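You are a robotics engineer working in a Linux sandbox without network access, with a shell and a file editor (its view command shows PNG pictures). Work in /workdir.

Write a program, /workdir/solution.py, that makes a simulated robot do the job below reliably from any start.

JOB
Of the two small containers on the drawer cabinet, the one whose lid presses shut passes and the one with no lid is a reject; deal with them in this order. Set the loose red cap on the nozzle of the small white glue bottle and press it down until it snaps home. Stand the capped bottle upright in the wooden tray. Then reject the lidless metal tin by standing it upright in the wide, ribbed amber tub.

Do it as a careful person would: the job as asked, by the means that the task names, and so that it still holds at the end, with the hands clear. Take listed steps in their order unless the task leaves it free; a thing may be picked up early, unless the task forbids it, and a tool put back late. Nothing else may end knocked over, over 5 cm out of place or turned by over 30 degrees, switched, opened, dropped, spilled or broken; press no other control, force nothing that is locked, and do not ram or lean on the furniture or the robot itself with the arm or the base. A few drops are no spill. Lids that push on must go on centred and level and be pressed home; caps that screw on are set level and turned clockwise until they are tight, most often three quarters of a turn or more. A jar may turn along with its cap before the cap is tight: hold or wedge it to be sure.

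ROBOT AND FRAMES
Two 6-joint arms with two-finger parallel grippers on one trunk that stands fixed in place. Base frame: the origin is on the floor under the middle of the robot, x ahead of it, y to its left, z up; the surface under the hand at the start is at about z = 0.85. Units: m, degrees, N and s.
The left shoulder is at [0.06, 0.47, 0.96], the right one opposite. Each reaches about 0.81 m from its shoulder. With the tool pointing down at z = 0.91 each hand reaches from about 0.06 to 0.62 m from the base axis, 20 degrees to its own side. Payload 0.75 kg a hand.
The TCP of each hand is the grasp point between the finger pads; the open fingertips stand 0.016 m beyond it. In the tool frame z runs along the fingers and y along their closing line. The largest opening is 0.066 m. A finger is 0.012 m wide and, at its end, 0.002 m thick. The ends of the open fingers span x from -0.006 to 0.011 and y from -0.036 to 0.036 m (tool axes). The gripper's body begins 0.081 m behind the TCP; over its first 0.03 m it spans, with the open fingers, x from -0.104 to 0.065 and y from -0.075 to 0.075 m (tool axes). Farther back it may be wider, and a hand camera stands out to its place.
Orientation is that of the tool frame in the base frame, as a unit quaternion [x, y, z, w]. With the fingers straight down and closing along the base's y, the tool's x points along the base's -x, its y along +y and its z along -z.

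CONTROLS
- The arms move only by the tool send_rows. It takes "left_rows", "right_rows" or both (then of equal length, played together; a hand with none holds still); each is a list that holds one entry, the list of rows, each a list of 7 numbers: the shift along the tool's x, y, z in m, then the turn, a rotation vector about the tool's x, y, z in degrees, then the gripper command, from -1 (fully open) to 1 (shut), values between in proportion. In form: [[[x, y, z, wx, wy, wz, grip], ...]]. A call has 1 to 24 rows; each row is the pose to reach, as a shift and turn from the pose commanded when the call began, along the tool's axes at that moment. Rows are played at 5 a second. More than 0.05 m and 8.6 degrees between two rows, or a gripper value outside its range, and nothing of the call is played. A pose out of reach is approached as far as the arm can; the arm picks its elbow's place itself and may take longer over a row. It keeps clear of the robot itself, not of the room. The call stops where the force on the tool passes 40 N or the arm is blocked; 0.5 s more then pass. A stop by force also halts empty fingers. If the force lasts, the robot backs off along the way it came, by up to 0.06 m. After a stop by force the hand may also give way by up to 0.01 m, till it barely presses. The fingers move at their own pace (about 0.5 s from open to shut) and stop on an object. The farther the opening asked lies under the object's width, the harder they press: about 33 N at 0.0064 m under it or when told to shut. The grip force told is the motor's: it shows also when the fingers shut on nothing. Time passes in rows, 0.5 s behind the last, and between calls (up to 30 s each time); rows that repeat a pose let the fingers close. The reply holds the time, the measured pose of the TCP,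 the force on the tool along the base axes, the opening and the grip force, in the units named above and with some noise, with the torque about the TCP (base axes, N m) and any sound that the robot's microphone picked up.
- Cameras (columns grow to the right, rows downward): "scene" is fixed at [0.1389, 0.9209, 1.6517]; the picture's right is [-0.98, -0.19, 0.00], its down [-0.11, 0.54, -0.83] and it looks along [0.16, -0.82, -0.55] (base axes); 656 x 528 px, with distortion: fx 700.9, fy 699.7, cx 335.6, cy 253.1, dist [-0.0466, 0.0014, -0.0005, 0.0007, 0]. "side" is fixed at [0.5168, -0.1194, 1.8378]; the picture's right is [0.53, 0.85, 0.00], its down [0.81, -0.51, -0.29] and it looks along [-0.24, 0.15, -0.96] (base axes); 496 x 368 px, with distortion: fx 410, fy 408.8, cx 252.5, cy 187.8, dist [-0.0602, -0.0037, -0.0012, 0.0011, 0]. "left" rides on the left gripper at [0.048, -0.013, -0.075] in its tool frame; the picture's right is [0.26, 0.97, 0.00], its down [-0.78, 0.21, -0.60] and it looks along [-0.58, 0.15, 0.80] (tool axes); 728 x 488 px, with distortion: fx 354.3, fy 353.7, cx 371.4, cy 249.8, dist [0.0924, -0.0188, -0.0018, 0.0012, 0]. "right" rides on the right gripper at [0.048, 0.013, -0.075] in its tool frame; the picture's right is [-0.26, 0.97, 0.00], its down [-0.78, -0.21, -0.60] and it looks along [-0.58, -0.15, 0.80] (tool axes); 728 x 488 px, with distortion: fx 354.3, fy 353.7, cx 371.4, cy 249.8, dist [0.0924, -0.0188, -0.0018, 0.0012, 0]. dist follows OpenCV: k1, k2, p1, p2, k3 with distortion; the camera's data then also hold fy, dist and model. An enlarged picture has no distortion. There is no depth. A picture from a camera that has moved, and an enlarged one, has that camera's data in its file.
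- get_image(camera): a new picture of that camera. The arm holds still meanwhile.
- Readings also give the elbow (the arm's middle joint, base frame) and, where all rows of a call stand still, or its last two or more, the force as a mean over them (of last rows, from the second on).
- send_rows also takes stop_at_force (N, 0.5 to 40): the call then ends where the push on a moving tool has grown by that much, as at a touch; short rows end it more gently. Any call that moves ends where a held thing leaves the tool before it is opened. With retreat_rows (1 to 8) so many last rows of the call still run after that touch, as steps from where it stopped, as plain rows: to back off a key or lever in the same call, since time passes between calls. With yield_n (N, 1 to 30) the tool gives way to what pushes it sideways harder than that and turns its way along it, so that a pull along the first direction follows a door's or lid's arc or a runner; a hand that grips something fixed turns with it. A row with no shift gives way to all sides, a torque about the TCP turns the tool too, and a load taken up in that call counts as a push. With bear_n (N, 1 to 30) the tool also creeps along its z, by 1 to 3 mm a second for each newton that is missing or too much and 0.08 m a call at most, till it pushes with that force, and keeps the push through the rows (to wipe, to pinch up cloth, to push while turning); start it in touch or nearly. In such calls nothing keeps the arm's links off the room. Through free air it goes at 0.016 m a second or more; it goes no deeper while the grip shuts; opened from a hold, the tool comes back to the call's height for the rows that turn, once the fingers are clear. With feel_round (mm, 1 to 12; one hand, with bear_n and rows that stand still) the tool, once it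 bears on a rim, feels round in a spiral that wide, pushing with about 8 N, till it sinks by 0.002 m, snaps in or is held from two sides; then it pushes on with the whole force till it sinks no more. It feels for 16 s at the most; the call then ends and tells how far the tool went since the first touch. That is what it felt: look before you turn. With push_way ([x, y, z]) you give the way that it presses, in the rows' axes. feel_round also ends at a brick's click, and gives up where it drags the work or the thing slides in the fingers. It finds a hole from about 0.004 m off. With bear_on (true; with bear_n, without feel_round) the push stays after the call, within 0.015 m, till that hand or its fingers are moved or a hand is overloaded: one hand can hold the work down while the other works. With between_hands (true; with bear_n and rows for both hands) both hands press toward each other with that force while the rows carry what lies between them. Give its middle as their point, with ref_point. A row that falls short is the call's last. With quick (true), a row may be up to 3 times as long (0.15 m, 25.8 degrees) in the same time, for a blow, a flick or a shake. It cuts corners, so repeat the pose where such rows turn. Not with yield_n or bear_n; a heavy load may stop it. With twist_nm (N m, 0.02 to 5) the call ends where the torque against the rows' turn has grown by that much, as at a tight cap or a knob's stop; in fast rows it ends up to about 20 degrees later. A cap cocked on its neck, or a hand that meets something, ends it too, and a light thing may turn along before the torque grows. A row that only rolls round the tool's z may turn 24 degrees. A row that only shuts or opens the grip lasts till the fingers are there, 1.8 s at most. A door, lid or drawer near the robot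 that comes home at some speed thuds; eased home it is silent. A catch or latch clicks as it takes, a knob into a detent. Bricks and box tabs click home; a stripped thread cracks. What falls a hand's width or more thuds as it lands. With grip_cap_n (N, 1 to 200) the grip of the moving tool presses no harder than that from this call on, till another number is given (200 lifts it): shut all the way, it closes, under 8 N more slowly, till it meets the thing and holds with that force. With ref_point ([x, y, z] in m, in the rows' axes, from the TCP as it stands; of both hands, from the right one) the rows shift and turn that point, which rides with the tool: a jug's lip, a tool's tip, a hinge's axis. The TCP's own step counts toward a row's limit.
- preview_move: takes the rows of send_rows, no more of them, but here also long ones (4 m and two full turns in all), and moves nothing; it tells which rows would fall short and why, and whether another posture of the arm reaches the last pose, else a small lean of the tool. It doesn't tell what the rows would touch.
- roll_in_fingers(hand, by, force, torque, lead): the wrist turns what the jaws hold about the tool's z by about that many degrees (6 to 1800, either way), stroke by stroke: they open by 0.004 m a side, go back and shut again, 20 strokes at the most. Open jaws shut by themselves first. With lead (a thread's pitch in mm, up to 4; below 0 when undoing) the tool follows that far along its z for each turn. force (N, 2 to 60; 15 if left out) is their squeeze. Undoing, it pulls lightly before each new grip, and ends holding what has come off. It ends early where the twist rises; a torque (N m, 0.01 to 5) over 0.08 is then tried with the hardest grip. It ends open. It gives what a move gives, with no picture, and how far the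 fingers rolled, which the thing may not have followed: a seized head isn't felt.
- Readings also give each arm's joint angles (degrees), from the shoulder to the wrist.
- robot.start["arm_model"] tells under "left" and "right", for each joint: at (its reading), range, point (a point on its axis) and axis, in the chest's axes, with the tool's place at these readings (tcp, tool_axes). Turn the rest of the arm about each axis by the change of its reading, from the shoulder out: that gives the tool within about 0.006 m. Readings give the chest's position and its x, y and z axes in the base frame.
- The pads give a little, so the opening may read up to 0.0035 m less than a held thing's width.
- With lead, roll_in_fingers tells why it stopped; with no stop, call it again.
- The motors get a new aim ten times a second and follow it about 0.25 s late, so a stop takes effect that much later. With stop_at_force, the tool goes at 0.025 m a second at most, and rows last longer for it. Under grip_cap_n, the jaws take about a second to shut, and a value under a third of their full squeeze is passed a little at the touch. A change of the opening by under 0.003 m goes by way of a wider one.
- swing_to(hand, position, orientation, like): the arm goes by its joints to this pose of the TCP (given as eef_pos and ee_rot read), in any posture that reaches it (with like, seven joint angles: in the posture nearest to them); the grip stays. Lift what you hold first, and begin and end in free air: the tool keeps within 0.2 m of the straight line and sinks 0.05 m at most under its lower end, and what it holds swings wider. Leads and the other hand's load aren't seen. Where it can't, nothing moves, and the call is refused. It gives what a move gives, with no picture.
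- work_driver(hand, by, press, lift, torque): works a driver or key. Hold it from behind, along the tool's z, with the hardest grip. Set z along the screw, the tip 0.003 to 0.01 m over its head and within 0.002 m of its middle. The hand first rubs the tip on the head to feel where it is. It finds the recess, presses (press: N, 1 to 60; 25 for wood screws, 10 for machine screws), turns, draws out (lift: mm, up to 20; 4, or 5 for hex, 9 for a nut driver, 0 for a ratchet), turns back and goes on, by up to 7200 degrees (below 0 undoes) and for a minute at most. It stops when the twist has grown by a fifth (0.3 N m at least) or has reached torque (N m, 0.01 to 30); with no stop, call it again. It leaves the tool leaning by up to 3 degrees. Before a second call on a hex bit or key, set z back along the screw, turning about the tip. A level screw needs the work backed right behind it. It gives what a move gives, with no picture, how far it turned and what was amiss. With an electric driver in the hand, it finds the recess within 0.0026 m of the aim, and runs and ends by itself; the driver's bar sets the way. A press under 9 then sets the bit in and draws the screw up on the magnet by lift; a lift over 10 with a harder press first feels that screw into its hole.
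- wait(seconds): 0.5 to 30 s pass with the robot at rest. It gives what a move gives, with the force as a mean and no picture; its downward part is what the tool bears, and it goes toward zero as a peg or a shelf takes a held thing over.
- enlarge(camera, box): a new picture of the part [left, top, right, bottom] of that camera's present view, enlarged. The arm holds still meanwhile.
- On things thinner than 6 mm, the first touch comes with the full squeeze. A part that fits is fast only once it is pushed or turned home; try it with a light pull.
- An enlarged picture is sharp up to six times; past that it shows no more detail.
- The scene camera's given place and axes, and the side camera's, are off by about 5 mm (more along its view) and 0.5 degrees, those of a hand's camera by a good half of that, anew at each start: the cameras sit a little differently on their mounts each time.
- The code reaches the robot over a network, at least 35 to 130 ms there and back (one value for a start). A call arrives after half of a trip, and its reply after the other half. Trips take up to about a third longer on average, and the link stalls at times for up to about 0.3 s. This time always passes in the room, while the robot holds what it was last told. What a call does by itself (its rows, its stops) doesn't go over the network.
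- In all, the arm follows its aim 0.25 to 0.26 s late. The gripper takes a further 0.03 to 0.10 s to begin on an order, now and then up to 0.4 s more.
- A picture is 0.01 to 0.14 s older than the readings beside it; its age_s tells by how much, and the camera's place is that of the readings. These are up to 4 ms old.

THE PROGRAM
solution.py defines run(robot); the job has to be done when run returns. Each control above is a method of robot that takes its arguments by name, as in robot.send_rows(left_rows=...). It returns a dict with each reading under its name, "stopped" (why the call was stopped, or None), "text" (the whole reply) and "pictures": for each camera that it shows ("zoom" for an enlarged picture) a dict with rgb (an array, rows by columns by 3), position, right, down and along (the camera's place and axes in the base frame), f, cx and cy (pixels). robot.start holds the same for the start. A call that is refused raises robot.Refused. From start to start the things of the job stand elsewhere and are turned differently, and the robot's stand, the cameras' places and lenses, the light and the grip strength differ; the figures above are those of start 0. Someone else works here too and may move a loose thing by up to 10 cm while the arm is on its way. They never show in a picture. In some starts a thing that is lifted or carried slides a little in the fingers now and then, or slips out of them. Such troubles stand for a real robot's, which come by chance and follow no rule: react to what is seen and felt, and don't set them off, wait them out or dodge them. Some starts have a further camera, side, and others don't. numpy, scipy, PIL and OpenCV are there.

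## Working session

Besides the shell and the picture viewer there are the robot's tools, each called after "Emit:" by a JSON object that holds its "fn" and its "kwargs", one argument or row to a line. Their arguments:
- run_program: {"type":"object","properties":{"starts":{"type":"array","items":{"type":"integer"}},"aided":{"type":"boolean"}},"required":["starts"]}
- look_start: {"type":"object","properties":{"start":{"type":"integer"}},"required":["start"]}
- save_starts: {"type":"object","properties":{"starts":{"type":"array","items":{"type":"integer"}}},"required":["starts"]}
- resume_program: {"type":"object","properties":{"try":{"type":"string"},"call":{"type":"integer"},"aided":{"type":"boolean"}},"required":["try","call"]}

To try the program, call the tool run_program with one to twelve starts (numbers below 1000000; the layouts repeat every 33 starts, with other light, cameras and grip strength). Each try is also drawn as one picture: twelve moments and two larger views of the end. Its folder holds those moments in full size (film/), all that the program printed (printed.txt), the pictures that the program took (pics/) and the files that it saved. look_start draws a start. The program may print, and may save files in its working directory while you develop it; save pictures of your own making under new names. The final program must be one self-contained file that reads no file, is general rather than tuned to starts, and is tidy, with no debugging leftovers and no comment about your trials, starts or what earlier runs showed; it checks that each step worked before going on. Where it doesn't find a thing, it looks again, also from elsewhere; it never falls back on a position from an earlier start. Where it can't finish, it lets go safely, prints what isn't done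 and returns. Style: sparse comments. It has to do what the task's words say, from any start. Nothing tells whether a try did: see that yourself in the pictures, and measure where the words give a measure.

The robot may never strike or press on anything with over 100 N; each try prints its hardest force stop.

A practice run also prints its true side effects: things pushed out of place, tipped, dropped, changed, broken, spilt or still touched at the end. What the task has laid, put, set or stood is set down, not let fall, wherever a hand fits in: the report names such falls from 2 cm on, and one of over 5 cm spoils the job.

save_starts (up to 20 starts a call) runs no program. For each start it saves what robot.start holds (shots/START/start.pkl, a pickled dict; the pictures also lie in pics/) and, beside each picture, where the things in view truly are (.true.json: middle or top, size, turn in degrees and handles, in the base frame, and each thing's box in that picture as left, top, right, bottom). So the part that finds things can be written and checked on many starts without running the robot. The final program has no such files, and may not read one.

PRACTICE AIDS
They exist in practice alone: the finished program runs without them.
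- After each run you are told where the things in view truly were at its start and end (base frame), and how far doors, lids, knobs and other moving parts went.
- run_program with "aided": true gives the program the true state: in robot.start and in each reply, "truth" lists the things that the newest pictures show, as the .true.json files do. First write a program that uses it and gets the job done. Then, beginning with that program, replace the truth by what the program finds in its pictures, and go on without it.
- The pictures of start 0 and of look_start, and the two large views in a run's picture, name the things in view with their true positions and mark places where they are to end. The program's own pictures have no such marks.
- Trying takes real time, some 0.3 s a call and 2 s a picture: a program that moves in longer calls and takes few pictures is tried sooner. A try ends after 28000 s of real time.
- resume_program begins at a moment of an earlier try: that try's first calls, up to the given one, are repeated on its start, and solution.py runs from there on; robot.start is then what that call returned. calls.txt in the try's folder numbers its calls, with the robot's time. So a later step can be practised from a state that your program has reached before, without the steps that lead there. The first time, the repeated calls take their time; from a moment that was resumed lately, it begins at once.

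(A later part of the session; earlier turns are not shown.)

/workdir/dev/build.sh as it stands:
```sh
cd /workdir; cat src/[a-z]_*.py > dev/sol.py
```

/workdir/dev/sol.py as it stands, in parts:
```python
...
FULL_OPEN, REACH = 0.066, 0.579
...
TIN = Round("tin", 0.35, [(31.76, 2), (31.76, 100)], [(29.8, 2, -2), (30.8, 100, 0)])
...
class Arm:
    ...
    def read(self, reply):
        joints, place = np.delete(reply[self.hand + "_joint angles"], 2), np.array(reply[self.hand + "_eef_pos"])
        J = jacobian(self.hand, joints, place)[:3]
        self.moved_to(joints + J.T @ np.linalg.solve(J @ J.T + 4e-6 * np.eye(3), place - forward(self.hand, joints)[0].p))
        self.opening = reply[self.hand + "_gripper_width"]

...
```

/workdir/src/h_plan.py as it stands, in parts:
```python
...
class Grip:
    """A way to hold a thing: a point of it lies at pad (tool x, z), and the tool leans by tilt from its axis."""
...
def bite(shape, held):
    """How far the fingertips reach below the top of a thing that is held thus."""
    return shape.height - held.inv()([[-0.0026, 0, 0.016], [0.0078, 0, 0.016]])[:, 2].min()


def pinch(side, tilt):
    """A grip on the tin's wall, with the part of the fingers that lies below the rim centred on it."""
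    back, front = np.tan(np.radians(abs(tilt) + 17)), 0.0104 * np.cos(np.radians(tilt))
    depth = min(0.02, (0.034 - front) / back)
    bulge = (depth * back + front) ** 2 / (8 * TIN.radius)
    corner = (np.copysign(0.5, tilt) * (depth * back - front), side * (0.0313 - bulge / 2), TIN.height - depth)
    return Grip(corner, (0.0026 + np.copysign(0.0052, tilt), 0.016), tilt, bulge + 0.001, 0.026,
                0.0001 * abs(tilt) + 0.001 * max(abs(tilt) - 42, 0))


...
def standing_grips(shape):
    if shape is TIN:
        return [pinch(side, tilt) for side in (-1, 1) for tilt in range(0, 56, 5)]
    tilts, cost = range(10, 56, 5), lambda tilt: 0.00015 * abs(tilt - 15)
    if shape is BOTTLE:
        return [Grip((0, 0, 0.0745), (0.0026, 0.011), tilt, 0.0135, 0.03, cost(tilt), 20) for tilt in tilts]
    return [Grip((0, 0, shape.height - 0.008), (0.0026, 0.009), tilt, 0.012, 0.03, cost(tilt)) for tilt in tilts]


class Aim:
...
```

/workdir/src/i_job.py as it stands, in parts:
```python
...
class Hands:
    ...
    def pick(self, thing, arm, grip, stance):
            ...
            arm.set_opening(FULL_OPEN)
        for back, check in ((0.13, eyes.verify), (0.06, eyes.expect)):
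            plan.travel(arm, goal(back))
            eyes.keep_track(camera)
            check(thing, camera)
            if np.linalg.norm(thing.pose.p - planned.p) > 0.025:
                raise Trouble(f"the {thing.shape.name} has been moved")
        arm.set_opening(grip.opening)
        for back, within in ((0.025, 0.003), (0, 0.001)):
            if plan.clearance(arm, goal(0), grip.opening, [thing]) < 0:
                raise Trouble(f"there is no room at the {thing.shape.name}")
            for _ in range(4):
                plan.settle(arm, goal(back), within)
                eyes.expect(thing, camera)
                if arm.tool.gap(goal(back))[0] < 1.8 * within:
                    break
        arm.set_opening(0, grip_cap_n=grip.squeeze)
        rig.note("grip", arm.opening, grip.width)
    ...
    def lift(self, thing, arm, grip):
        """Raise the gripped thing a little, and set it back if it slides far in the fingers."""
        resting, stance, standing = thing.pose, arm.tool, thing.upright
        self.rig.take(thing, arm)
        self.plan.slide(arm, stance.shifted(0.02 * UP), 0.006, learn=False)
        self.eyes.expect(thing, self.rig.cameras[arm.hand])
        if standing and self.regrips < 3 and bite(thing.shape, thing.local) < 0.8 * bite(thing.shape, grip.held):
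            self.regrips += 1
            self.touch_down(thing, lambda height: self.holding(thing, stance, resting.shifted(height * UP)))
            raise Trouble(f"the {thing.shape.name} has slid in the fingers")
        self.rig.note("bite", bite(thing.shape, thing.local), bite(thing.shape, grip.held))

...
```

```bash
cd /workdir; cat src/b_shapes.py; sed -n 95,208p src/a_geom.py; ls dev; ls shots | head -50
```

```text
# ---------------------------------------------------------------- the things' shapes

class Round:
    """A solid of revolution about z, standing on z = 0, in mm: profile and hollow are (r, z); rings are
    (r, z, rounding), where a rounded rim faces up (+) or down (-) and shows only in outline."""

    def __init__(self, name, error, profile, rings, hollow=None):
        self.name, self.error = name, error * MM
        self.bore, self.floor = np.array(hollow or (0, 0)) * MM
        self.profile = np.array(profile, float) * MM
        self.rings = np.array(rings, float) * MM
        self.radius, self.height = self.profile.max(0)
        length = np.r_[0, np.cumsum(np.linalg.norm(np.diff(self.profile, axis=0), axis=1))]
        at = (np.arange(48) + 0.5) / 48 * length[-1]
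        line = lambda s: np.c_[np.interp(s, length, self.profile[:, 0]), np.interp(s, length, self.profile[:, 1])]
        slope = unit(line(at + 0.2 * MM) - line(at - 0.2 * MM))
        self.side, self.side_normal = line(at), np.c_[slope[:, 1], -slope[:, 0]]

    def width_at(self, z):
        return np.interp(z, self.profile[:, 1], self.profile[:, 0])

    def margin(self, point):
        """How far a point (own frame) lies within the hollow's wall."""
        return self.bore - np.hypot(point[0], point[1])

    def distance(self, points):
        """Roughly how far points (own frame) lie outside the solid; negative inside."""
        r, z = np.hypot(points[..., 0], points[..., 1]), points[..., 2]
        out, over = r - self.width_at(z), np.maximum(z - self.height, -z)
        solid = np.where((out > 0) & (over > 0), np.hypot(out, over), np.maximum(out, over))
        if not self.bore:
            return solid
        inside = np.minimum(np.hypot(self.bore - r, np.maximum(over, 0)), z - self.floor)
        return np.where((r < self.bore) & (z > self.floor), inside, solid)

    def edges(self, eye):
        """Points on the outline and the rims as seen from eye, each with the normal of its plane of sight."""
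        d, bearing = np.hypot(eye[0], eye[1]) + 1e-9, np.arctan2(eye[1], eye[0])
        (r, z), (nr, nz) = self.side.T, self.side_normal.T
        cos = (nr * r - nz * (eye[2] - z)) / (np.maximum(nr, 1e-6) * d)
        ok = np.abs(cos) < 0.98
        points, normals = [], []
        for s in (-1, 1):
            a = bearing + s * np.arccos(cos[ok])
            points.append(np.c_[r[ok] * np.cos(a), r[ok] * np.sin(a), z[ok]])
            normals.append(np.c_[nr[ok] * np.cos(a), nr[ok] * np.sin(a), nz[ok]])
        for radius, height, rounding in self.rings:
            a = np.linspace(0, 2 * np.pi, int(np.clip(48 * radius / self.radius, 12, 48)), endpoint=False)
            ring = np.c_[radius * np.cos(a), radius * np.sin(a), np.full(len(a), height)]
            normal = unit(np.cross(np.c_[-np.sin(a), np.cos(a), 0 * a], ring - eye))
            normal *= np.sign((normal * ring)[:, :2].sum(1, keepdims=True) + 1e-12)
            ok = normal[:, 2] * rounding >= 0
            points.append((ring + abs(rounding) * normal)[ok])
            normals.append(normal[ok])
        return np.vstack(points), np.vstack(normals)

    def hull(self):
        a = np.linspace(0, 2 * np.pi, 16, endpoint=False)
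        z = np.linspace(0, self.height, int(self.height / 0.015) + 2)
        r = self.width_at(z)[:, None]
        return np.stack([r * np.cos(a), r * np.sin(a), z[:, None] + 0 * a], -1).reshape(-1, 3)


class Tray:
    name, half, height, wall, floor = "tray", np.array([0.085, 0.105]), 0.05, 0.008, 0.008
    radius, rounding, error = 0.135, 2.7 * MM, 1.2 * MM

    def margin(self, point):
        return (self.half - self.wall - np.abs(point[:2])).min()

    def distance(self, points):
        side, z = np.abs(points[..., :2]) - self.half, points[..., 2]
        out = np.where(side.max(-1) > 0, np.linalg.norm(np.maximum(side, 0), axis=-1), side.max(-1))
        off, over = np.maximum(out, -out - self.wall), z - self.height
        walls = np.where((off > 0) & (over > 0), np.hypot(off, over), np.maximum(off, over))
        return np.minimum(walls, np.maximum(out, z - self.floor))

    def edges(self, eye):
        """The outlines of the rounded edges: inner rim and foot of a wall that faces the eye, else its outer rim."""
        points, normals, r = [], [], self.rounding
        for out in np.vstack([np.eye(3)[:2], -np.eye(3)[:2]]):
            along = np.cross(UP, out)
            foot = (out + np.linspace(-0.9, 0.9, 20)[:, None] * along) * np.r_[self.half, 0]
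            rim = foot + (self.height - r) * UP
            near = [(rim - (self.wall - r) * out, UP - out), (foot + r * (UP - out), out - UP)]
            for line, side in near if (eye - foot[0]) @ out > 0 else [(rim - r * out, UP + out)]:
                normal = unit(np.cross(along, line - eye))
                normals.append(normal * np.sign(normal @ side)[:, None])
                points.append(line + r * normals[-1])
        return np.vstack(points), np.vstack(normals)

    def hull(self):
        return block((-self.half[0], 0, self.half[0]), (-self.half[1], 0, self.half[1]), (0, self.height))


class Fingers:
    """The edges by which a hand's camera sees its own fingertips, in the tool frame."""
    radius, height = 0.03, 0.0
    CORNERS = np.array([[-18.2, 4.3, -29], [-2.4, 0, 16], [7.4, 0, 16], [7.4, 2.4, 16], [16.6, 21.4, -29]]) * MM

    def __init__(self, opening):
        t = np.linspace(0.08, 0.92, 12)[:, None]
        points, ways, outward = [], [], []
        for s in (-1, 1):
            corners = (self.CORNERS + [0, opening / 2, 0]) * [1, s, 1]
            for i, out in ((0, [-1, -s, 0]), (1, [0, -s, 1]), (3, [1, 0, 1])):
                points.append(corners[i] + t * (corners[i + 1] - corners[i]))
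                ways.append(np.tile(corners[i + 1] - corners[i], (12, 1)))
                outward.append(np.tile(out, (12, 1)))
        self.points, self.ways, self.outward = np.vstack(points), np.vstack(ways), np.vstack(outward)

    def distance(self, points):
        return np.ones(points.shape[:-1])

    def edges(self, eye):
        normals = unit(np.cross(self.ways, self.points - eye))
        return self.points, normals * np.sign((normals * self.outward).sum(1, keepdims=True))


FLASK = [(16.67, 4), (16.67, 43.5), (15.57, 48), (14.15, 54), (11.65, 59), (9.4, 63), (6.88, 68.3), (6.47, 75.4),
         (2.95, 79.9)]
LABEL = [(12.2, 4.5, -4.5), (16.67, 7.85, 0), (16.67, 39.6, 0)]
CAP = Round("cap", 0.08, [(5.92, 0), (5.92, 24.2)], [(5.7, 0.22, -0.22), (5.42, 23.7, 0.5)])
BOTTLE = Round("bottle", 0.2, FLASK + [(1.35, 104)], LABEL + [(1.35, 104, 0)])
CAPPED = Round("bottle", 0.3, FLASK + [(2.75, 82.9), (5.92, 83), (5.92, 107.2)],
               LABEL + [(5.7, 83.2, -0.22), (5.42, 106.7, 0.5)])
TIN = Round("tin", 0.35, [(31.76, 2), (31.76, 100)], [(29.8, 2, -2), (30.8, 100, 0)])
TUB = Round("tub", 1.0, [(92, 3), (91.5, 39), (90.2, 76), (87.7, 113), (85, 115)],
            [(90, 3, -2), (91.5, 41, 0), (90.2, 77.7, 0), (87.7, 113.3, 0), (75.7, 113.3, 0)], (75, 12))
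TRAY = Tray()
MOUTH = {CAP: -1, TIN: 1}
SEAT = 0.083
BENCH, BENCH_HALF = np.array([0.55, -0.06, TABLE]), np.array([0.26, 0.3])


def lies(R):
    return abs(R[2, 2]) < 0.7


def rest_height(shape, R):
    """How high the middle of a thing is over what it rests on."""
    return shape.radius if lies(R) else shape.height / 2
UPPER_ARM, FOREARM, WRIST_TO_TCP = np.array([0.05955, 0, 0.3]), 0.3, 0.1997
JOINT_LOW = np.array([-170, -95, 6, -170, -100, -170])
JOINT_HIGH = np.array([170, 68, 170, 170, 120, 170])
FULL_OPEN, REACH = 0.066, 0.579


def shoulder(hand):
    return np.array([0.06, -0.47 * SIDE[hand], 0.96])


def forward(hand, joints):
    """Tool pose, elbow and wrist for six joint angles."""
    q, s = np.radians(joints), SIDE[hand]
    R = rot_z(s * q[0]) @ rot_y(q[1])
    elbow = shoulder(hand) + R @ UPPER_ARM
    R = R @ rot_y(q[2])
    wrist = elbow + FOREARM * R[:, 2]
    R = R @ rot_z(s * q[3]) @ rot_y(q[4]) @ rot_z(s * q[5])
    return Pose(wrist + WRIST_TO_TCP * R[:, 2], R), elbow, wrist


def inverse(hand, tool, near=None):
    """Elbow-up joint angles for a tool pose, or None beyond reach."""
    s, upper = SIDE[hand], np.linalg.norm(UPPER_ARM)
    w = tool.p - WRIST_TO_TCP * tool.axis - shoulder(hand)
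    d = np.linalg.norm(w)
    if not 0.1 < d < upper + FOREARM - 1e-4:
        return None
    waist, line = np.arctan2(w[1], w[0]), np.arctan2(np.hypot(w[0], w[1]), w[2])
    lift = line - np.arccos((upper ** 2 + d * d - FOREARM ** 2) / (2 * upper * d))
    lift -= np.arctan2(UPPER_ARM[0], UPPER_ARM[2])
    fore = line + np.arccos((FOREARM ** 2 + d * d - upper ** 2) / (2 * FOREARM * d))
    M = (rot_z(waist) @ rot_y(fore)).T @ tool.R
    options = [np.degrees([s * waist, lift, fore - lift, s * np.arctan2(k * M[1, 2], k * M[0, 2]),
                           k * np.arccos(np.clip(M[2, 2], -1, 1)), s * np.arctan2(k * M[2, 1], -k * M[2, 0])])
               for k in (1, -1)]
    return options[0] if near is None else min(options, key=lambda q: np.abs(q - near).sum())


def jacobian(hand, joints, point):
    """How a point that rides with the tool shifts (m) and turns (rad) for a degree of each joint."""
    tool, elbow, wrist = forward(hand, joints)
    s, across = SIDE[hand], rot_z(SIDE[hand] * np.radians(joints[0]))[:, 1]
    pitch = tool.R @ rot_z(-s * np.radians(joints[5]))[:, 1]
    axes = np.radians([s * UP, across, across, s * unit(wrist - elbow), pitch, s * tool.axis])
    return np.c_[np.cross(axes, point - np.array([shoulder(hand)] * 2 + [elbow] + [wrist] * 3)), axes].T


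def stretch(hand, tool):
    return np.linalg.norm(tool.p - WRIST_TO_TCP * tool.axis - shoulder(hand))


def within_reach(hand, tool, pivot):
    """The pose, leaned about the pivot as far as it takes to bring the wrist within reach."""
    for _ in range(4):
        wrist, excess = tool.p - WRIST_TO_TCP * tool.axis, stretch(hand, tool) - REACH
        if excess < 1e-5:
            break
        lever = np.cross(wrist - pivot, unit(shoulder(hand) - wrist))
        tool = tool.turned(turn(unit(lever) * min(excess / max(np.linalg.norm(lever), 0.02), 0.2)), pivot)
    return tool


def within_limits(hand, tool):
    """The pose, turned about its own point as far as it takes to bring the joints within their ranges."""
    for _ in range(6):
        joints = inverse(hand, tool)
        if joints is None or ((joints > JOINT_LOW + 2) & (joints < JOINT_HIGH - 2)).all():
            break
        tool = Pose(tool.p, forward(hand, np.clip(joints, JOINT_LOW + 4, JOINT_HIGH - 4))[0].R)
    return tool


def block(x, y, z):
    return np.array([[a, b, c] for a in x for b in y for c in z], float)


def hand_parts(hand, opening):
    """Eight corners for each convex part of the hand, fingers first, in the tool frame."""
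    half, eye = opening / MM / 2, 13 * SIDE[hand]
    parts = []
    for s in (-1, 1):
        tip = block((-2.6, 7.8), (s * half, s * (half + 2.4)), (16,))
        root = block((-25.5, 24), (s * (half + 5), s * (half + 30)), (-50,))
        parts.append(np.stack([tip, root], 1).reshape(8, 3))
    parts += [block((-27, 32), (s * (half + 5), s * (half + 28)), (-50, -75)) for s in (-1, 1)]
    parts += [block((-20, 30), (-77, 77), (-75, -105)), block((25, 67), (eye - 11, eye + 11), (-74, -98)),
              block((-36, 28), (-27, 27), (-105, -140)), block((-32, 32), (-32, 32), (-140, -230)),
              block((-113, -36), (-27, 27), (-106, -148))]
    return np.array(parts) * MM


@lru_cache(maxsize=None)
def hand_points(hand, opening):
    """Points that cover the fingers, and points that cover the rest of the hand."""
    points = []
    for k, part in enumerate(hand_parts(hand, opening)):
        c = part.reshape(2, 2, 2, 3)
        spans = [np.ptp(c, axis=i).max() for i in range(3)]
        t = [np.linspace(0, 1, int(span / (0.009 if k < 2 else 0.016)) + 2) for span in spans]
        w = [np.c_[1 - u, u] for u in t]
        grid = np.einsum("ai,bj,ck,ijkx->abcx", *w, c)
        skin = np.ones(grid.shape[:3], bool)
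        skin[1:-1, 1:-1, 1:-1] = False
        points.append(grid[skin])
    return np.vstack(points[:2]), np.vstack(points[2:])


def arm_balls(hand, joints):
    """Centres and radii of balls that cover the arm up to the wrist."""
    _, elbow, wrist = forward(hand, joints)
    t = np.linspace(0, 1, 11)[:, None]
    centres = np.vstack([shoulder(hand) + t * (elbow - shoulder(hand)), elbow + t * (wrist - elbow)])
    return centres, np.r_[np.full(9, 0.05), np.full(4, 0.07), np.full(9, 0.045)]
Run 041 (unaided, starts 23-32, dev/fallback_041.py): 10/10; 26 and 31 had two tin slips each (recovered), 30 tin moved. Run 042: pinch holds by itself (40 lifts, creep < 2 mm).
C1.pkl
C2.pkl
F1.pkl
F2.pkl
RUNS
__pycache__
audit.py
bench.py
build.sh
camtruth.py
col.py
common.py
exp1.py
exp10.py
exp11.py
exp12.py
exp2.py
exp3.py
exp4.py
exp5.py
exp6.py
exp7.py
exp8.py
exp9.py
fallback_021.py
fallback_038.py
fallback_041.py
final.py
fing.py
kin.py
lg.sh
meas.py
mont.py
plan.json
plan10.json
rd.py
replay.py
sh.py
shapefit.py
sol.py
stub.sh
sub.py
sum.sh
t_66.py
t_b2.py
t_bench.py
t_cam.py
t_cam2.py
t_dry.py
t_e4.py
t_e5.py
t_edge.py
t_edge2.py
t_edge3.py
t_edge4.py
t_edge5.py
t_end.py
t_fall.py
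t_fing.py
t_first.py
t_hand.py
t_j.py
t_j2.py
t_land.py
t_model.py
t_mv.py
t_off.py
t_plan.py
t_r.py
t_search.py
t_show.py
t_slide.py
t_slip.py
t_stiff.py
t_stop.py
t_sv.py
t_sv2.py
t_tr.py
t_tr3.py
t_tr4.py
t_tray.py
t_tray2.py
t_tub.py
t_z.py
tk.py
viz.py
wrap.py
0
1
10
100
101
102
103
104
105
106
107
108
109
11
110
111
112
113
114
115
116
117
118
119
12
120
121
13
132
133
134
135
136
137
138
139
14
140
141
142
143
144
145
15
16
17
18
19
2
20
```

```bash
cd /workdir; cat dev/wrap.py; cat dev/lg.sh dev/sum.sh; ls runs | tail -30; ls runs/044_start57 runs/045*/ | head -40
```

```text
"""dev-only: logging wrapper and traces."""
import pickle, time, sys, os, numpy as np, cv2, traceback
np.set_printoptions(precision=1,suppress=True,linewidth=220)
NAMES={'cap':'nozzle cap','bottle':'labelled thin-glue bottle','tin':'swab tin','tub':'amber glue tub','tray':'wooden tray'}
OUT=[None]; FITS=[]
def say(*a,loud=False):
    print(*a,file=OUT[0],flush=True)
    if loud: sys.__stdout__.write(' '.join(map(str,a))+'\n') if sys.stdout is None else REAL(*a)
REAL=print
class Log:
    def __init__(s,robot): s.r=robot; s.log=[('start',{},robot.start,{})]; s.start=robot.start; s.Refused=robot.Refused; s.truth={}; s.keep(robot.start)
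    def keep(s,r):
        for t in r.get('truth',[]):
            if 'centre' in t:
                old=s.truth.get(t['name']); s.truth[t['name']]=t
    def __getattr__(s,n):
        def f(**k):
            try: out=getattr(s.r,n)(**k)
            except s.Refused as e: say('REFUSED',n,e,loud=True); raise
            s.log.append((n,k,out,{})); s.keep(out)
            if out.get('stopped'): say(f'[{len(s.log)-1}] STOPPED',out['stopped'],loud=True)
            if out.get('heard'): say(f'[{len(s.log)-1}] SOUND',out['heard'],loud=True)
            return out
        return f
    def save(s):
        for n,k,o,_ in s.log[1:]:
            for p in (o.get('pictures') or {}).values(): p['jpg']=cv2.imencode('.jpg',p.pop('rgb'),[cv2.IMWRITE_JPEG_QUALITY,97,cv2.IMWRITE_JPEG_SAMPLING_FACTOR,cv2.IMWRITE_JPEG_SAMPLING_FACTOR_444])[1]
        pickle.dump(s.log,open('log.pkl','wb')); pickle.dump(FITS,open('fits.pkl','wb'))
    def true(s,name): return s.truth.get(NAMES[name])
def install(S):
    os.makedirs('tr',exist_ok=True); FITS.clear(); OUT[0]=open('log.txt','w')
    def trace(rig,view,camera,thing,fit):
        n=len(rig.robot.log)-1
        if fit.pose is None or fit.pull is None: say(f'   [{n}] {camera.name} {thing.shape.name} none'); return
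        s=f'   [{n}] {camera.name} f{view.f:.0f} {thing.shape.name} s{fit.support:.2f}/{fit.firm:.2f} c{fit.colour:.2f} v{fit.seen:.2f}'
        if thing.local:
            miss,noise=S.measurement(view,thing,fit); say(s,'miss',miss[:3]*1e3,np.degrees(miss[3:]),f'z{rig.surprise(view,camera,thing,fit):.1f}')
        else: say(s,'at',fit.pose(thing.pivot)*1e3,fit.pose.axis)
        if fit.support>.5: FITS.append(dict(i=n,cam=camera.name,name=thing.shape.name,capped=thing.shape is S.CAPPED,held=bool(thing.arm),pose=(fit.pose.p,fit.pose.R),exp=(thing.pose.p,thing.pose.R) if thing.local else None,vpose=(view.pose.p,view.pose.R),open=cv2.imencode('.png',view.open)[1],others=[(s.name,p.p,p.R) for s,p in rig.others(thing)],f=view.f,sup=fit.support,seen=fit.seen))
        if getattr(view,'_im',None) is None:
            view._im=view.rgb.copy(); m=view.open<1; view._im[m]=view._im[m]//2+np.array([0,0,70],np.uint8)
        for pose,col in ((thing.pose if thing.local else None,(255,255,0)),(fit.pose,(0,255,0))):
            if pose is not None:
                for u,v in S.outline(view,thing.shape,pose,rig.others(thing))[1]: cv2.circle(view._im,(int(u*16),int(v*16)),16,col,-1,cv2.LINE_AA,4)
        cv2.imwrite(f'tr/{n:03d}_{camera.name}.jpg',view._im[...,::-1])
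    S.Rig.trace=trace
    def note(rig,*a):
        say(f'[{len(rig.robot.log)-1}]',*[round(float(x),4) if isinstance(x,(float,np.floating)) else x for x in a])
    S.Rig.note=note
    def errs(rig): return ' '.join(f"{t.shape.name}{(t.middle-rig.robot.true(t.shape.name)['centre'])*1e3}" for t in rig.known() if rig.robot.true(t.shape.name))
    for cls,name in [(c,n) for c in (S.Job,S.Hands,S.Lookout) for n in vars(c) if n in ('survey','locate','pick','set_down','cap_bottle','recover','release','shift','pull','inspect','stand_up','put_aside')]:
        def deco(fn,name):
            def g(job,*a,**k):
                tag=name+' '+(a[0].shape.name if a and hasattr(a[0],'shape') else '')
                say(f'[{len(job.rig.robot.log)-1}] >> {tag} t={time.process_time():.0f}')
                r=fn(job,*a,**k); say(f'[{len(job.rig.robot.log)-1}] << {tag}',r,errs(job.rig)); return r
            return g
        setattr(cls,name,deco(getattr(cls,name),name))
def main(S,robot,body=None):
    robot=Log(robot); install(S)
    S.print=lambda *a: say(f'[{len(robot.log)-1}]',*a,loud=True)
    try: (body or S.run)(robot)
    except Exception: say(traceback.format_exc()[-1200:],loud=True)
    finally: robot.save()
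# lg.sh RUN from to : log lines between call numbers
f=$(ls -d /workdir/runs/$1* | tail -1)/log.txt
awk -v a=$2 -v b=$3 '{ if (match($0,/\[[0-9]+\]/)) n=substr($0,RSTART+1,RLENGTH-2)+0; if (n>=a && n<=b) print }' $f | sed 's/  */ /g' | cut -c1-${4:-135}
# sum.sh RUN: key events
for d in /workdir/runs/$1*/; do echo "== $d"; grep -E '\] end|<< inspect|choose|<< locate|Trouble|grip|>> (shift|stand_up|put_aside)|Error' $d/log.txt | sed 's/  */ /g; s/tub\[[^]]*\] //; s/tray\[[^]]*\] //' | cut -c1-${3:-85} | head -${2:-14}; done
041_start28
041_start29
041_start30
041_start31
041_start32
042_start119
042_start132
042_start135
042_start144
042_start146
042_start171
042_start26
042_start31
043_start57
043_start59
043_start60
043_start62
044_start110
044_start119
044_start144
044_start148
044_start150
044_start177
044_start26
044_start57
045_start119
045_start144
045_start177
045_start26
045_start57
runs/044_start57:
calls.txt
film
film.png
fits.pkl
log.pkl
log.txt
pics
printed.txt
solution.py
tr

runs/045_start119/:
calls.txt
film
film.png
fits.pkl
log.pkl
log.txt
pics
printed.txt
solution.py
tr

runs/045_start144/:
calls.txt
film
film.png
fits.pkl
log.pkl
log.txt
pics
printed.txt
solution.py
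tr

runs/045_start177/:
calls.txt
film
film.png
```

```bash
cd /workdir; df -h . | tail -1; ls runs/044_start57/pics | wc -l; grep -n -E 'STOPPED|Trouble|>> (locate|inspect)' runs/044_start57/log.txt | head -20; cat src/e_bodies.py; sed -n 1,185p src/c_view.py
```

```text
/dev/vda        252G  5.1G   77G   7% /
198
61:[46] STOPPED stopped in row 11 (left hand): the held thing left the tool; the commanded pose is now the measured one
64:[49] >> locate tin t=20
67:[51] >> inspect tin t=21
97:[73] STOPPED stopped in row 11 (left hand): the held thing left the tool; the commanded pose is now the measured one
100:[76] >> locate tin t=32
110:[81] >> inspect tin t=45
168:[143] STOPPED stopped in row 9 (left hand): the held thing left the tool; the commanded pose is now the measured one
171:[146] >> locate tin t=62
180:[151] >> inspect tin t=75
210:[174] STOPPED stopped in row 11 (left hand): the held thing left the tool; the commanded pose is now the measured one
213:[177] >> locate tin t=87
224:[183] >> inspect tin t=105
299:    raise Trouble("a pose is out of reach")
300:sol.Trouble: a pose is out of reach


# ---------------------------------------------------------------- what is where

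class Body:
    """A camera or a thing, placed in the room or riding with an arm; slot is its place in the filter's state."""

    def __init__(self, slot, local=None, arm=None, pivot=(0, 0, 0)):
        self.slot, self.local, self.arm, self.pivot = slot, local, arm, np.array(pivot, float)

    @property
    def pose(self):
        return self.arm.tool * self.local if self.arm else self.local

    @property
    def middle(self):
        return self.pose(self.pivot)

    def motion(self, point):
        """How a point of this body shifts and turns with the filter's state."""
        M, R = np.zeros((6, STATE)), self.arm.tool.R if self.arm else np.eye(3)
        M[:, self.slot] = np.block([[R, np.cross(R.T, point - self.middle).T], [0 * R, R]])
        if self.arm:
            M += self.arm.motion(point)
        return M

    def correct(self, step):
        self.local = self.local.turned(turn(step[3:]), self.local(self.pivot)).shifted(step[:3])


class Thing(Body):
    def __init__(self, slot, shape):
        super().__init__(slot)
        self.last, self.fallen = None, False
        self.reshape(shape)

    def reshape(self, shape):
        self.shape, self.pivot = shape, shape.height / 2 * UP

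    @property
    def play(self):
        """The covariance of a slide in the fingers or a push along the bench."""
        if self.arm:
            return freedom(0.004, 8)
        return freedom([0.005, 0.005, 0], [0, 0, 5]) if self.upright else freedom([0.005, 0.005, 0.002], [2, 2, 5])

    @property
    def upright(self):
        return angle(self.pose.axis, UP) < 12


class Camera(Body):
    def __init__(self, slot, name, picture, arm):
        self.name, self.lens = name, View(picture)
        super().__init__(slot, arm.tool.inv() * self.lens.pose if arm else self.lens.pose, arm)
        self.told, self.calibrated = self.local, False


STATE = 72
SLOTS = [slice(0, 9), slice(9, 18)] + [slice(k, k + 6) for k in range(18, STATE, 6)]


class Filter:
    """A Kalman filter over the arms' errors, the cameras' mounts and the things' poses."""

    def __init__(self):
        self.spread = np.zeros((STATE, STATE))

    def reset(self, slot, doubt):
        self.spread[slot], self.spread[:, slot] = 0, 0
        self.loosen(slot, doubt)

    def loosen(self, slot, doubt):
        self.spread[slot, slot] += doubt

    def redefine(self, slot, H):
        """Let the slot's state be this function of the old state."""
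        T = np.eye(STATE)
        T[slot] = H
        self.spread = self.doubt(T)

    def doubt(self, H):
        return H @ self.spread @ H.T

    def update(self, H, miss, noise):
        gain = np.linalg.solve(self.doubt(H) + noise, H @ self.spread).T
        keep = np.eye(STATE) - gain @ H
        self.spread = keep @ self.spread @ keep.T + gain @ noise @ gain.T
        return gain @ miss


def measurement(view, thing, fit):
    """The fitted pose less the expected one, and the covariance of the fit."""
    shape, pose = thing.shape, thing.pose
    sight = fit.pose(thing.pivot) - view.pose.p
    far, sight = np.linalg.norm(sight), unit(sight)
    error = np.hypot(shape.error, 0.45 * far / view.f) / max(fit.support, 0.3)
    noise = 4 * fit.scatter
    noise[:3, :3] += (error + 0.0004 * far) ** 2 * np.eye(3)
    noise[:3, :3] += (far * error / max(shape.radius, 0.3 * shape.height) / max(fit.seen, 0.1)) ** 2 * np.outer(sight, sight)
    slant = error / max(shape.height, shape.radius) * (2.5 if shape is CAP else 1)
    noise[3:, 3:] += (2.5 * slant / max(fit.seen, 0.1)) ** 2 * (np.eye(3) - np.outer(sight, sight))
    noise[3:, 3:] += (1.5 * slant) ** 2 / max(fit.seen, 0.1) * np.outer(sight, sight)
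    if shape is TRAY:
        lean = rotvec(fit.pose.R @ pose.R.T)
    else:
        lean = rotvec(align(pose.axis, fit.pose.axis))
        noise[3:, 3:] += 100 * np.outer(pose.axis, pose.axis)
    return np.r_[fit.pose(thing.pivot) - thing.middle, lean] + fit.pull, noise


# ---------------------------------------------------------------- pictures

class View:
    """An undistorted picture with its camera pose (x right, y down, z along)."""

    def __init__(self, picture, wood=None):
        rgb = picture["rgb"]
        self.f, self.centre = picture["f"], np.array([picture["cx"], picture["cy"]])
        self.size = np.array(rgb.shape[1::-1])
        self.open = np.ones(rgb.shape[:2], np.uint8)
        self.raw = np.array([[self.f, 0, self.centre[0]], [0, picture.get("fy", self.f), self.centre[1]], [0, 0, 1]])
        self.dist = np.array(picture.get("dist", np.zeros(5)), float)
        if self.dist.any():
            K = self.raw.copy()
            K[1, 1] = self.f
            maps = cv2.initUndistortRectifyMap(self.raw, self.dist, None, K, tuple(self.size), cv2.CV_32FC1)
            rgb = cv2.remap(rgb, *maps, cv2.INTER_CUBIC, borderMode=cv2.BORDER_REPLICATE)
            self.open = cv2.remap(self.open, *maps, cv2.INTER_NEAREST)
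        self.rgb, self.frame = rgb, self.open
        u, _, v = np.linalg.svd(np.c_[picture["right"], picture["down"], picture["along"]])
        self.pose = Pose(picture["position"], u @ v)
        self.plain = cv2.GaussianBlur(rgb.astype(np.float32), (0, 0), 0.7)
        log = np.log(self.plain + 8)
        self.colour = np.dstack([log[..., 0] - log[..., 1], log[..., 2] - log[..., 1], log[..., 1]])
        self.wood = self.wood_colour() if wood is None else wood

    def wood_colour(self):
        """Median colour of the bench top, against which all other colours are judged."""
        pixels = self.project(block(np.arange(0.3, 0.72, 0.004), np.arange(-0.4, 0.3, 0.004), (TABLE,)))
        c = self.sample(self.colour, pixels[self.sees(pixels)])
        c = c[(c[:, 2] > 4.3) & (c[:, 0] > 0.0) & (c[:, 0] < 0.3) & (c[:, 1] < -0.08) & (c[:, 1] > -0.45)]
        if len(c) < 100:
            return np.array([0.13, -0.21, 4.95])
        counts, a, b = np.histogram2d(c[:, 0], c[:, 1], 37, [(0, 0.37), (-0.45, -0.08)])
        i, j = np.unravel_index(cv2.GaussianBlur(counts, (0, 0), 1.5).argmax(), counts.shape)
        return np.median(c[np.hypot(c[:, 0] - a[i], c[:, 1] - b[j]) < 0.05], axis=0)

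    def project(self, points):
        c = (points - self.pose.p) @ self.pose.R
        depth = c[..., 2:]
        return np.where(depth > 0.004, self.f * c[..., :2] / np.maximum(depth, 0.004) + self.centre, -1e4)

    def sample(self, image, pixels):
        flat = pixels.reshape(-1, 2).astype(np.float32)
        flat = np.pad(flat, ((0, -len(flat) % 512 or 512), (0, 0))).reshape(-1, 512, 2)
        out = cv2.remap(image, flat, None, cv2.INTER_LINEAR, borderMode=cv2.BORDER_REPLICATE)
        return out.reshape(-1, *image.shape[2:])[:pixels.size // 2].reshape(*pixels.shape[:-1], *image.shape[2:])

    def sees(self, pixels):
        inside = ((pixels > 2) & (pixels < self.size - 3)).all(-1)
        at = np.clip(np.rint(pixels).astype(int), 0, self.size - 1)
        return inside & (self.open[at[..., 1], at[..., 0]] > 0)

    def hide(self, corners, margin):
        """Mask the convex body with these corners, grown by margin metres."""
        depth = (corners - self.pose.p) @ self.pose.axis
        front, back = corners[depth > 0.006], corners[depth <= 0.006]
        if not len(front):
            return
        da, db = depth[depth > 0.006][:, None], depth[depth <= 0.006][None]
        cut = front[:, None] + (back[None] - front[:, None]) * ((da - 0.005) / (da - db))[..., None]
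        pixels = np.clip(self.project(np.vstack([front, cut.reshape(-1, 3)])), -2e4, 2e4)
        hull = cv2.convexHull(np.rint(pixels).astype(np.int32))
        self.open = cv2.fillConvexPoly(self.open.copy(), hull, 0)
        cv2.polylines(self.open, [hull], True, 0, int(np.clip(2 * margin * self.f / depth.max(), 1, 200)))

    def box_round(self, points):
        """The box in the camera's own picture that holds these points."""
        c = (points - self.pose.p) @ self.pose.R
        c[:, :2] = np.clip(c[:, :2] / np.maximum(c[:, 2:], 0.01), -1.2, 1.2)
        c[:, 2] = 1
        pixels = cv2.projectPoints(c, np.zeros(3), np.zeros(3), self.raw, self.dist)[0][:, 0]
        low, high = pixels.min(0), pixels.max(0)
        half = np.minimum(np.maximum((high - low) / 2, self.size / 13), self.size / 2)
        middle = np.clip((low + high) / 2, half, self.size - half)
        return [int(v) for v in (*np.ceil(middle - half), *np.floor(middle + half))]

    def find_edges(self, pixels, normals, reach):
        """Offset along each normal of the likeliest colour edge within reach pixels, and its strength."""
        step = max(0.5, reach / 14)
        n = int(np.ceil(reach / step)) + 2
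        across = np.arange(-n, n + 1) * step
        along = np.array([-2, -1, 0, 1, 2]) * min(max(0.8, step), 2.0)
        tangents = normals[:, ::-1] * [1, -1]
        at = (pixels[:, None, None] + across[None, :, None, None] * normals[:, None, None]
              + along[None, None, :, None] * tangents[:, None, None])
        strip = self.sample(self.colour, at).mean(2) * [2.5, 2.5, 1]
        k = 1 if step >= 0.9 else 2
        padded = np.pad(strip, ((0, 0), (k, k), (0, 0)), "edge")
        jump = np.linalg.norm(padded[:, 2 * k:] - padded[:, :-2 * k], axis=2)
        left, mid, right = jump[:, :-2], jump[:, 1:-1], jump[:, 2:]
        merit = np.where((mid >= left) & (mid >= right), np.minimum(mid, 0.5), 0)
        best = (merit * np.exp(-0.5 * (across[1:-1] / (0.75 * reach)) ** 2)).argmax(1)
        i = np.arange(len(pixels))
        l, m, r = left[i, best], mid[i, best], right[i, best]
        offset = across[1:-1][best] + step * np.clip(0.5 * (l - r) / np.minimum(l - 2 * m + r, -1e-9), -1, 1)
        if step < 0.9:
            offset = offset + self.steepest(pixels + offset[:, None] * normals, normals, tangents)
        return offset, merit[i, best]

    def steepest(self, pixels, normals, tangents):
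        """How far from these edge points the plain picture changes most; its logarithm leans to the dark side."""
        across = np.arange(-5, 6) * 0.5
        at = (pixels[:, None, None] + across[None, :, None, None] * normals[:, None, None]
              + np.arange(-2, 3)[None, None, :, None] * 0.8 * tangents[:, None, None])
        strip = self.sample(self.plain, at).mean(2)
        strip = 2 * strip - strip.mean(2, keepdims=True) * 1.2
        change = np.diff(strip, axis=1)
        slope = np.maximum((change * change[:, 3:7].sum(1, keepdims=True)).sum(2), 0)
        weight = np.maximum(slope - 0.5 * slope[:, 2:8].max(1, keepdims=True), 0) + 1e-6
        return weight @ (across[1:] - 0.25) / weight.sum(1)


def hidden(points, eye, things):
    """Which points lie behind one of the (shape, pose) things as seen from eye."""
    out = np.zeros(len(points), bool)
    ways = unit(eye - points)
    for shape, pose in things:
        middle = pose([0, 0, shape.height / 2])
        span = np.hypot(shape.radius, shape.height / 2)
        far = ((middle - points) * ways).sum(1)[:, None] + np.linspace(-span, span, 48)
        way = pose.inv()(points[:, None] + far[..., None] * ways[:, None])
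        out |= ((shape.distance(way) < -0.02 * shape.radius) & (far > 0.05 * span)).any(1)
    return out


def outline(view, shape, pose, others):
    """Visible model edges: points, their pixels and their normals in the picture."""
    points, normals = shape.edges(pose.inv()(view.pose.p))
    points, normals = pose(points), unit((normals @ pose.R.T @ view.pose.R)[:, :2])
    pixels = view.project(points)
    own = ~hidden(points, view.pose.p, [(shape, pose)])
    keep = own & view.sees(pixels) & ~hidden(points, view.pose.p, others)
    return points[keep], pixels[keep], normals[keep], keep.sum() / max(own.sum(), 1)


class Fit:
    """A fitted pose; support is the share of the visible edges that the picture bears out, and firm is that share
    in the weakest direction. The edges alone would move it on by pull, with the covariance scatter."""

    def __init__(self, pose, support=0.0, firm=0.0, seen=0.0, pull=None, scatter=None):
        self.pose, self.support, self.firm, self.seen, self.pull, self.scatter = pose, support, firm, seen, pull, scatter
        self.colour, self.guess = 0.0, pose

    @property
    def merit(self):
        return self.support * ramp(self.colour, 0, 0.6) * ramp(self.seen, 0.1, 0.6)

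    @property
    def credit(self):
        """The merit of a find, which two long edges alone do not make."""
        return self.merit * ramp(self.firm, 0.1, 0.4)


def freedom(shift, lean):
    """The covariance of a pose that may be off by shift metres and lean degrees."""
    return np.diag(np.r_[np.broadcast_to(shift, 3), np.radians(np.broadcast_to(lean, 3))] ** 2)


def refine(view, shape, pose, doubt, slack, others=()):
    """Fit a pose, whose covariance is doubt, to the picture's edges from slack metres off."""
    pivot, prior = np.array([0, 0, shape.height / 2]), np.linalg.inv(doubt)
    first, scale = pose, view.f / max((pose(pivot) - view.pose.p) @ view.pose.axis, 0.02)
    fine = float(np.clip(0.3 * MM * scale, 1.2, 3.0))
    for reach in np.r_[np.geomspace(max(slack * scale, 2 * fine), 2 * fine, 6), 2 * fine, 1.5 * fine]:
        points, pixels, normals, seen = outline(view, shape, pose, others)
        if len(points) < 12:
            return Fit(first)
        offset, strength = view.find_edges(pixels, normals, reach)
        c, centre = (points - view.pose.p) @ view.pose.R, pose(pivot)
        slope = view.f / c[:, 2:] * np.c_[normals, -(normals * c[:, :2]).sum(1) / c[:, 2]] @ view.pose.R.T
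        J = np.c_[slope, np.cross(points - centre, slope)]
        done = np.r_[centre - first(pivot), rotvec(pose.R @ first.R.T)]
        trust, step = np.clip((strength - 0.02) / 0.12, 0, 1), np.zeros(6)
        for width in (1.5, 1.0, 0.7, 0.5):
            w = trust * np.maximum(1 - ((offset - J @ step) / (width * reach)) ** 2, 0) ** 2 / (0.4 * reach) ** 2
            step = np.linalg.solve((J.T * w) @ J + prior, J.T @ (w * offset) - prior @ done)
        pose = pose.turned(turn(step[3:]), centre).shifted(step[:3])
    rest = offset - J @ step
    borne = (np.abs(rest) < 0.7 * fine) * ramp(strength, 0.02, 0.08)
    firm = eigvalsh((normals.T * borne) @ normals, normals.T @ normals + 0.03 * len(points) * np.eye(2))[0]
    scatter = np.linalg.inv((J.T * w) @ J + np.linalg.inv(freedom(0.1, 40)))
    return Fit(pose, borne.mean(), firm, seen, scatter @ J.T @ (w * rest), scatter)
```

```bash
cd /workdir; cp -r src src_old8; python - <<'E'
import re
p='src/h_plan.py'; s=open(p).read()
s=s.replace('''def pinch(side, tilt):''','''def clasp(depth, tilt, cost):
    """A grip across the standing tin, which just fits between the fingers, with their tips at this depth."""
    a = np.radians(tilt)
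    height = TIN.height - depth + 0.004 * np.cos(a) + 0.0052 * np.sin(a)
    return Grip((0, 0, height), (0.0026, 0.012), tilt, 2 * TIN.radius, FULL_OPEN, cost + 0.0001 * abs(tilt - 25))


def pinch(side, tilt):''')
s=s.replace('''                0.0001 * abs(tilt) + 0.001 * max(abs(tilt) - 42, 0))''','''                0.02 + 0.0001 * abs(tilt) + 0.001 * max(abs(tilt) - 42, 0))''')
s=s.replace('''    if shape is TIN:
        return [pinch(side, tilt) for side in (-1, 1) for tilt in range(0, 56, 5)]
    tilts, cost = range(10, 56, 5), lambda tilt: 0.00015 * abs(tilt - 15)
''','''    tilts, cost = range(10, 56, 5), lambda tilt: 0.00015 * abs(tilt - 15)
    if shape is TIN:
        depths = {0.032: 0, 0.025: 0.002, 0.019: 0.006, 0.013: 0.012}
        return ([clasp(depth, tilt, extra) for depth, extra in depths.items() for tilt in tilts]
                + [pinch(side, tilt) for side in (-1, 1) for tilt in range(0, 56, 5)])
''')
open(p,'w').write(s)
p='src/i_job.py'; s=open(p).read()
s=s.replace('''        for back, within in ((0.025, 0.003), (0, 0.001)):
''','''        clear = max(0.025, (bite(thing.shape, grip.held) + 0.009) * thing.upright)
        for back, within in ((clear, min(0.003, (grip.opening - grip.width) / 2)), (0, 0.001)):
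''')
s=s.replace('''        if standing and self.regrips < 3 and bite(thing.shape, thing.local) < 0.8 * bite(thing.shape, grip.held):
''','''        enough = min(0.8 * bite(thing.shape, grip.held), 0.018)
        if standing and self.regrips < 3 and bite(thing.shape, thing.local) < enough:
''')
open(p,'w').write(s)
E
sh dev/build.sh; cat dev/t_plan.py; cat dev/common.py | head -50
```

```text
"""t_plan.py REACH starts: plans from true poses"""
from viz import *; import time,sol,sys
sol.REACH=float(sys.argv[1])
class R: pass
def world(s):
    r=R(); r.start=start(s); r.Refused=Exception; job=Job(r); rig=job.rig; T=truth(s)
    for x in rig.things: rig.put(x,tpose(T,x.shape.name),.01)
    rig.bench=find_bench({c:rig.masked(View(r.start["pictures"][n]),c) for n,c in rig.cameras.items()})
    return job,rig
def one(s):
    job,rig=world(s); out=f'{s:2d}'; notes=[]; sol.Rig.note=lambda s,*a: notes.append(a)
    def rep(thing,aim):
        c=job.plan.choose(thing,aim)
        if not c: return ' | NONE'
        arm,grip,tool=c; w,st=job.plan.stance(arm,thing,grip.held,grip.width+.016,aim)
        up=within_reach(arm.hand,st.shifted(aim.rise*UP),(st*grip.held).p+aim.rise*UP)
        return f' | {notes[-1][2]*1e3:5.1f} {arm.hand[0]} t{notes[-1][4]:.0f} str {stretch(arm.hand,tool):.3f} {stretch(arm.hand,st):.3f} lean {angle((st*grip.held).axis,UP):.0f} {angle((up*grip.held).axis,UP):.0f}'
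    out+=rep(rig.cap,job.nozzle()); rig.lose(rig.cap); rig.lose(rig.bottle)
    return out+rep(rig.tin,job.hands.inside(rig.tin,rig.tub))
if __name__=='__main__':
    pass
    for l in map(one,map(int,sys.argv[2:])): print(l)
import json, pickle, glob, os, numpy as np, cv2
def start(s): return pickle.load(open(f'/workdir/shots/{s}/start.pkl','rb'))
def truth(s):
    T={}
    for f in glob.glob(f'/workdir/shots/{s}/pics/*.true.json'):
        for t in json.load(open(f))['things']:
            T[t['name']+('_top' if 'top' in t else '')]=t
    return T
def starts(): return sorted(int(os.path.basename(p)) for p in glob.glob('/workdir/shots/*'))
def sheet(ims,cols,name,w=None):
    if w: ims=[cv2.resize(i,(w,int(i.shape[0]*w/i.shape[1])),interpolation=cv2.INTER_AREA if w<i.shape[1] else cv2.INTER_CUBIC) for i in ims]
    H=max(i.shape[0] for i in ims); W=max(i.shape[1] for i in ims)
    rows=(len(ims)+cols-1)//cols
    S=np.zeros((rows*H,cols*W,3),np.uint8)
    for k,i in enumerate(ims): S[k//cols*H:k//cols*H+i.shape[0],k%cols*W:k%cols*W+i.shape[1]]=i
    cv2.imwrite(name,S[...,::-1])
def runpics(run):
    L=pickle.load(open(glob.glob(f'/workdir/runs/{run}*/log.pkl')[0],'rb'))
    return [(i,c,p) for i,(n,k,r,note) in enumerate(L) for c,p in r.get('pictures',{}).items()]
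```

Emit:
{"fn": "save_starts", "kwargs": {
  "starts": [23,24,25,26,27,28,29,30,31,32]
}}

```text
shots/23: start.pkl, pics/000_scene.true.json, pics/000_right.true.json, pics/000_left.true.json, pics/000_side.true.json
shots/24: start.pkl, pics/000_scene.true.json, pics/000_right.true.json, pics/000_left.true.json, pics/000_side.true.json
shots/25: start.pkl, pics/000_scene.true.json, pics/000_right.true.json, pics/000_left.true.json, pics/000_side.true.json
shots/26: start.pkl, pics/000_scene.true.json, pics/000_right.true.json, pics/000_left.true.json, pics/000_side.true.json
shots/27: start.pkl, pics/000_scene.true.json, pics/000_right.true.json, pics/000_left.true.json, pics/000_side.true.json
shots/28: start.pkl, pics/000_scene.true.json, pics/000_right.true.json, pics/000_left.true.json, pics/000_side.true.json
shots/29: start.pkl, pics/000_scene.true.json, pics/000_right.true.json, pics/000_left.true.json, pics/000_side.true.json
shots/30: start.pkl, pics/000_scene.true.json, pics/000_right.true.json, pics/000_left.true.json, pics/000_side.true.json
shots/31: start.pkl, pics/000_scene.true.json, pics/000_right.true.json, pics/000_left.true.json, pics/000_side.true.json
shots/32: start.pkl, pics/000_scene.true.json, pics/000_right.true.json, pics/000_left.true.json, pics/000_side.true.json
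```

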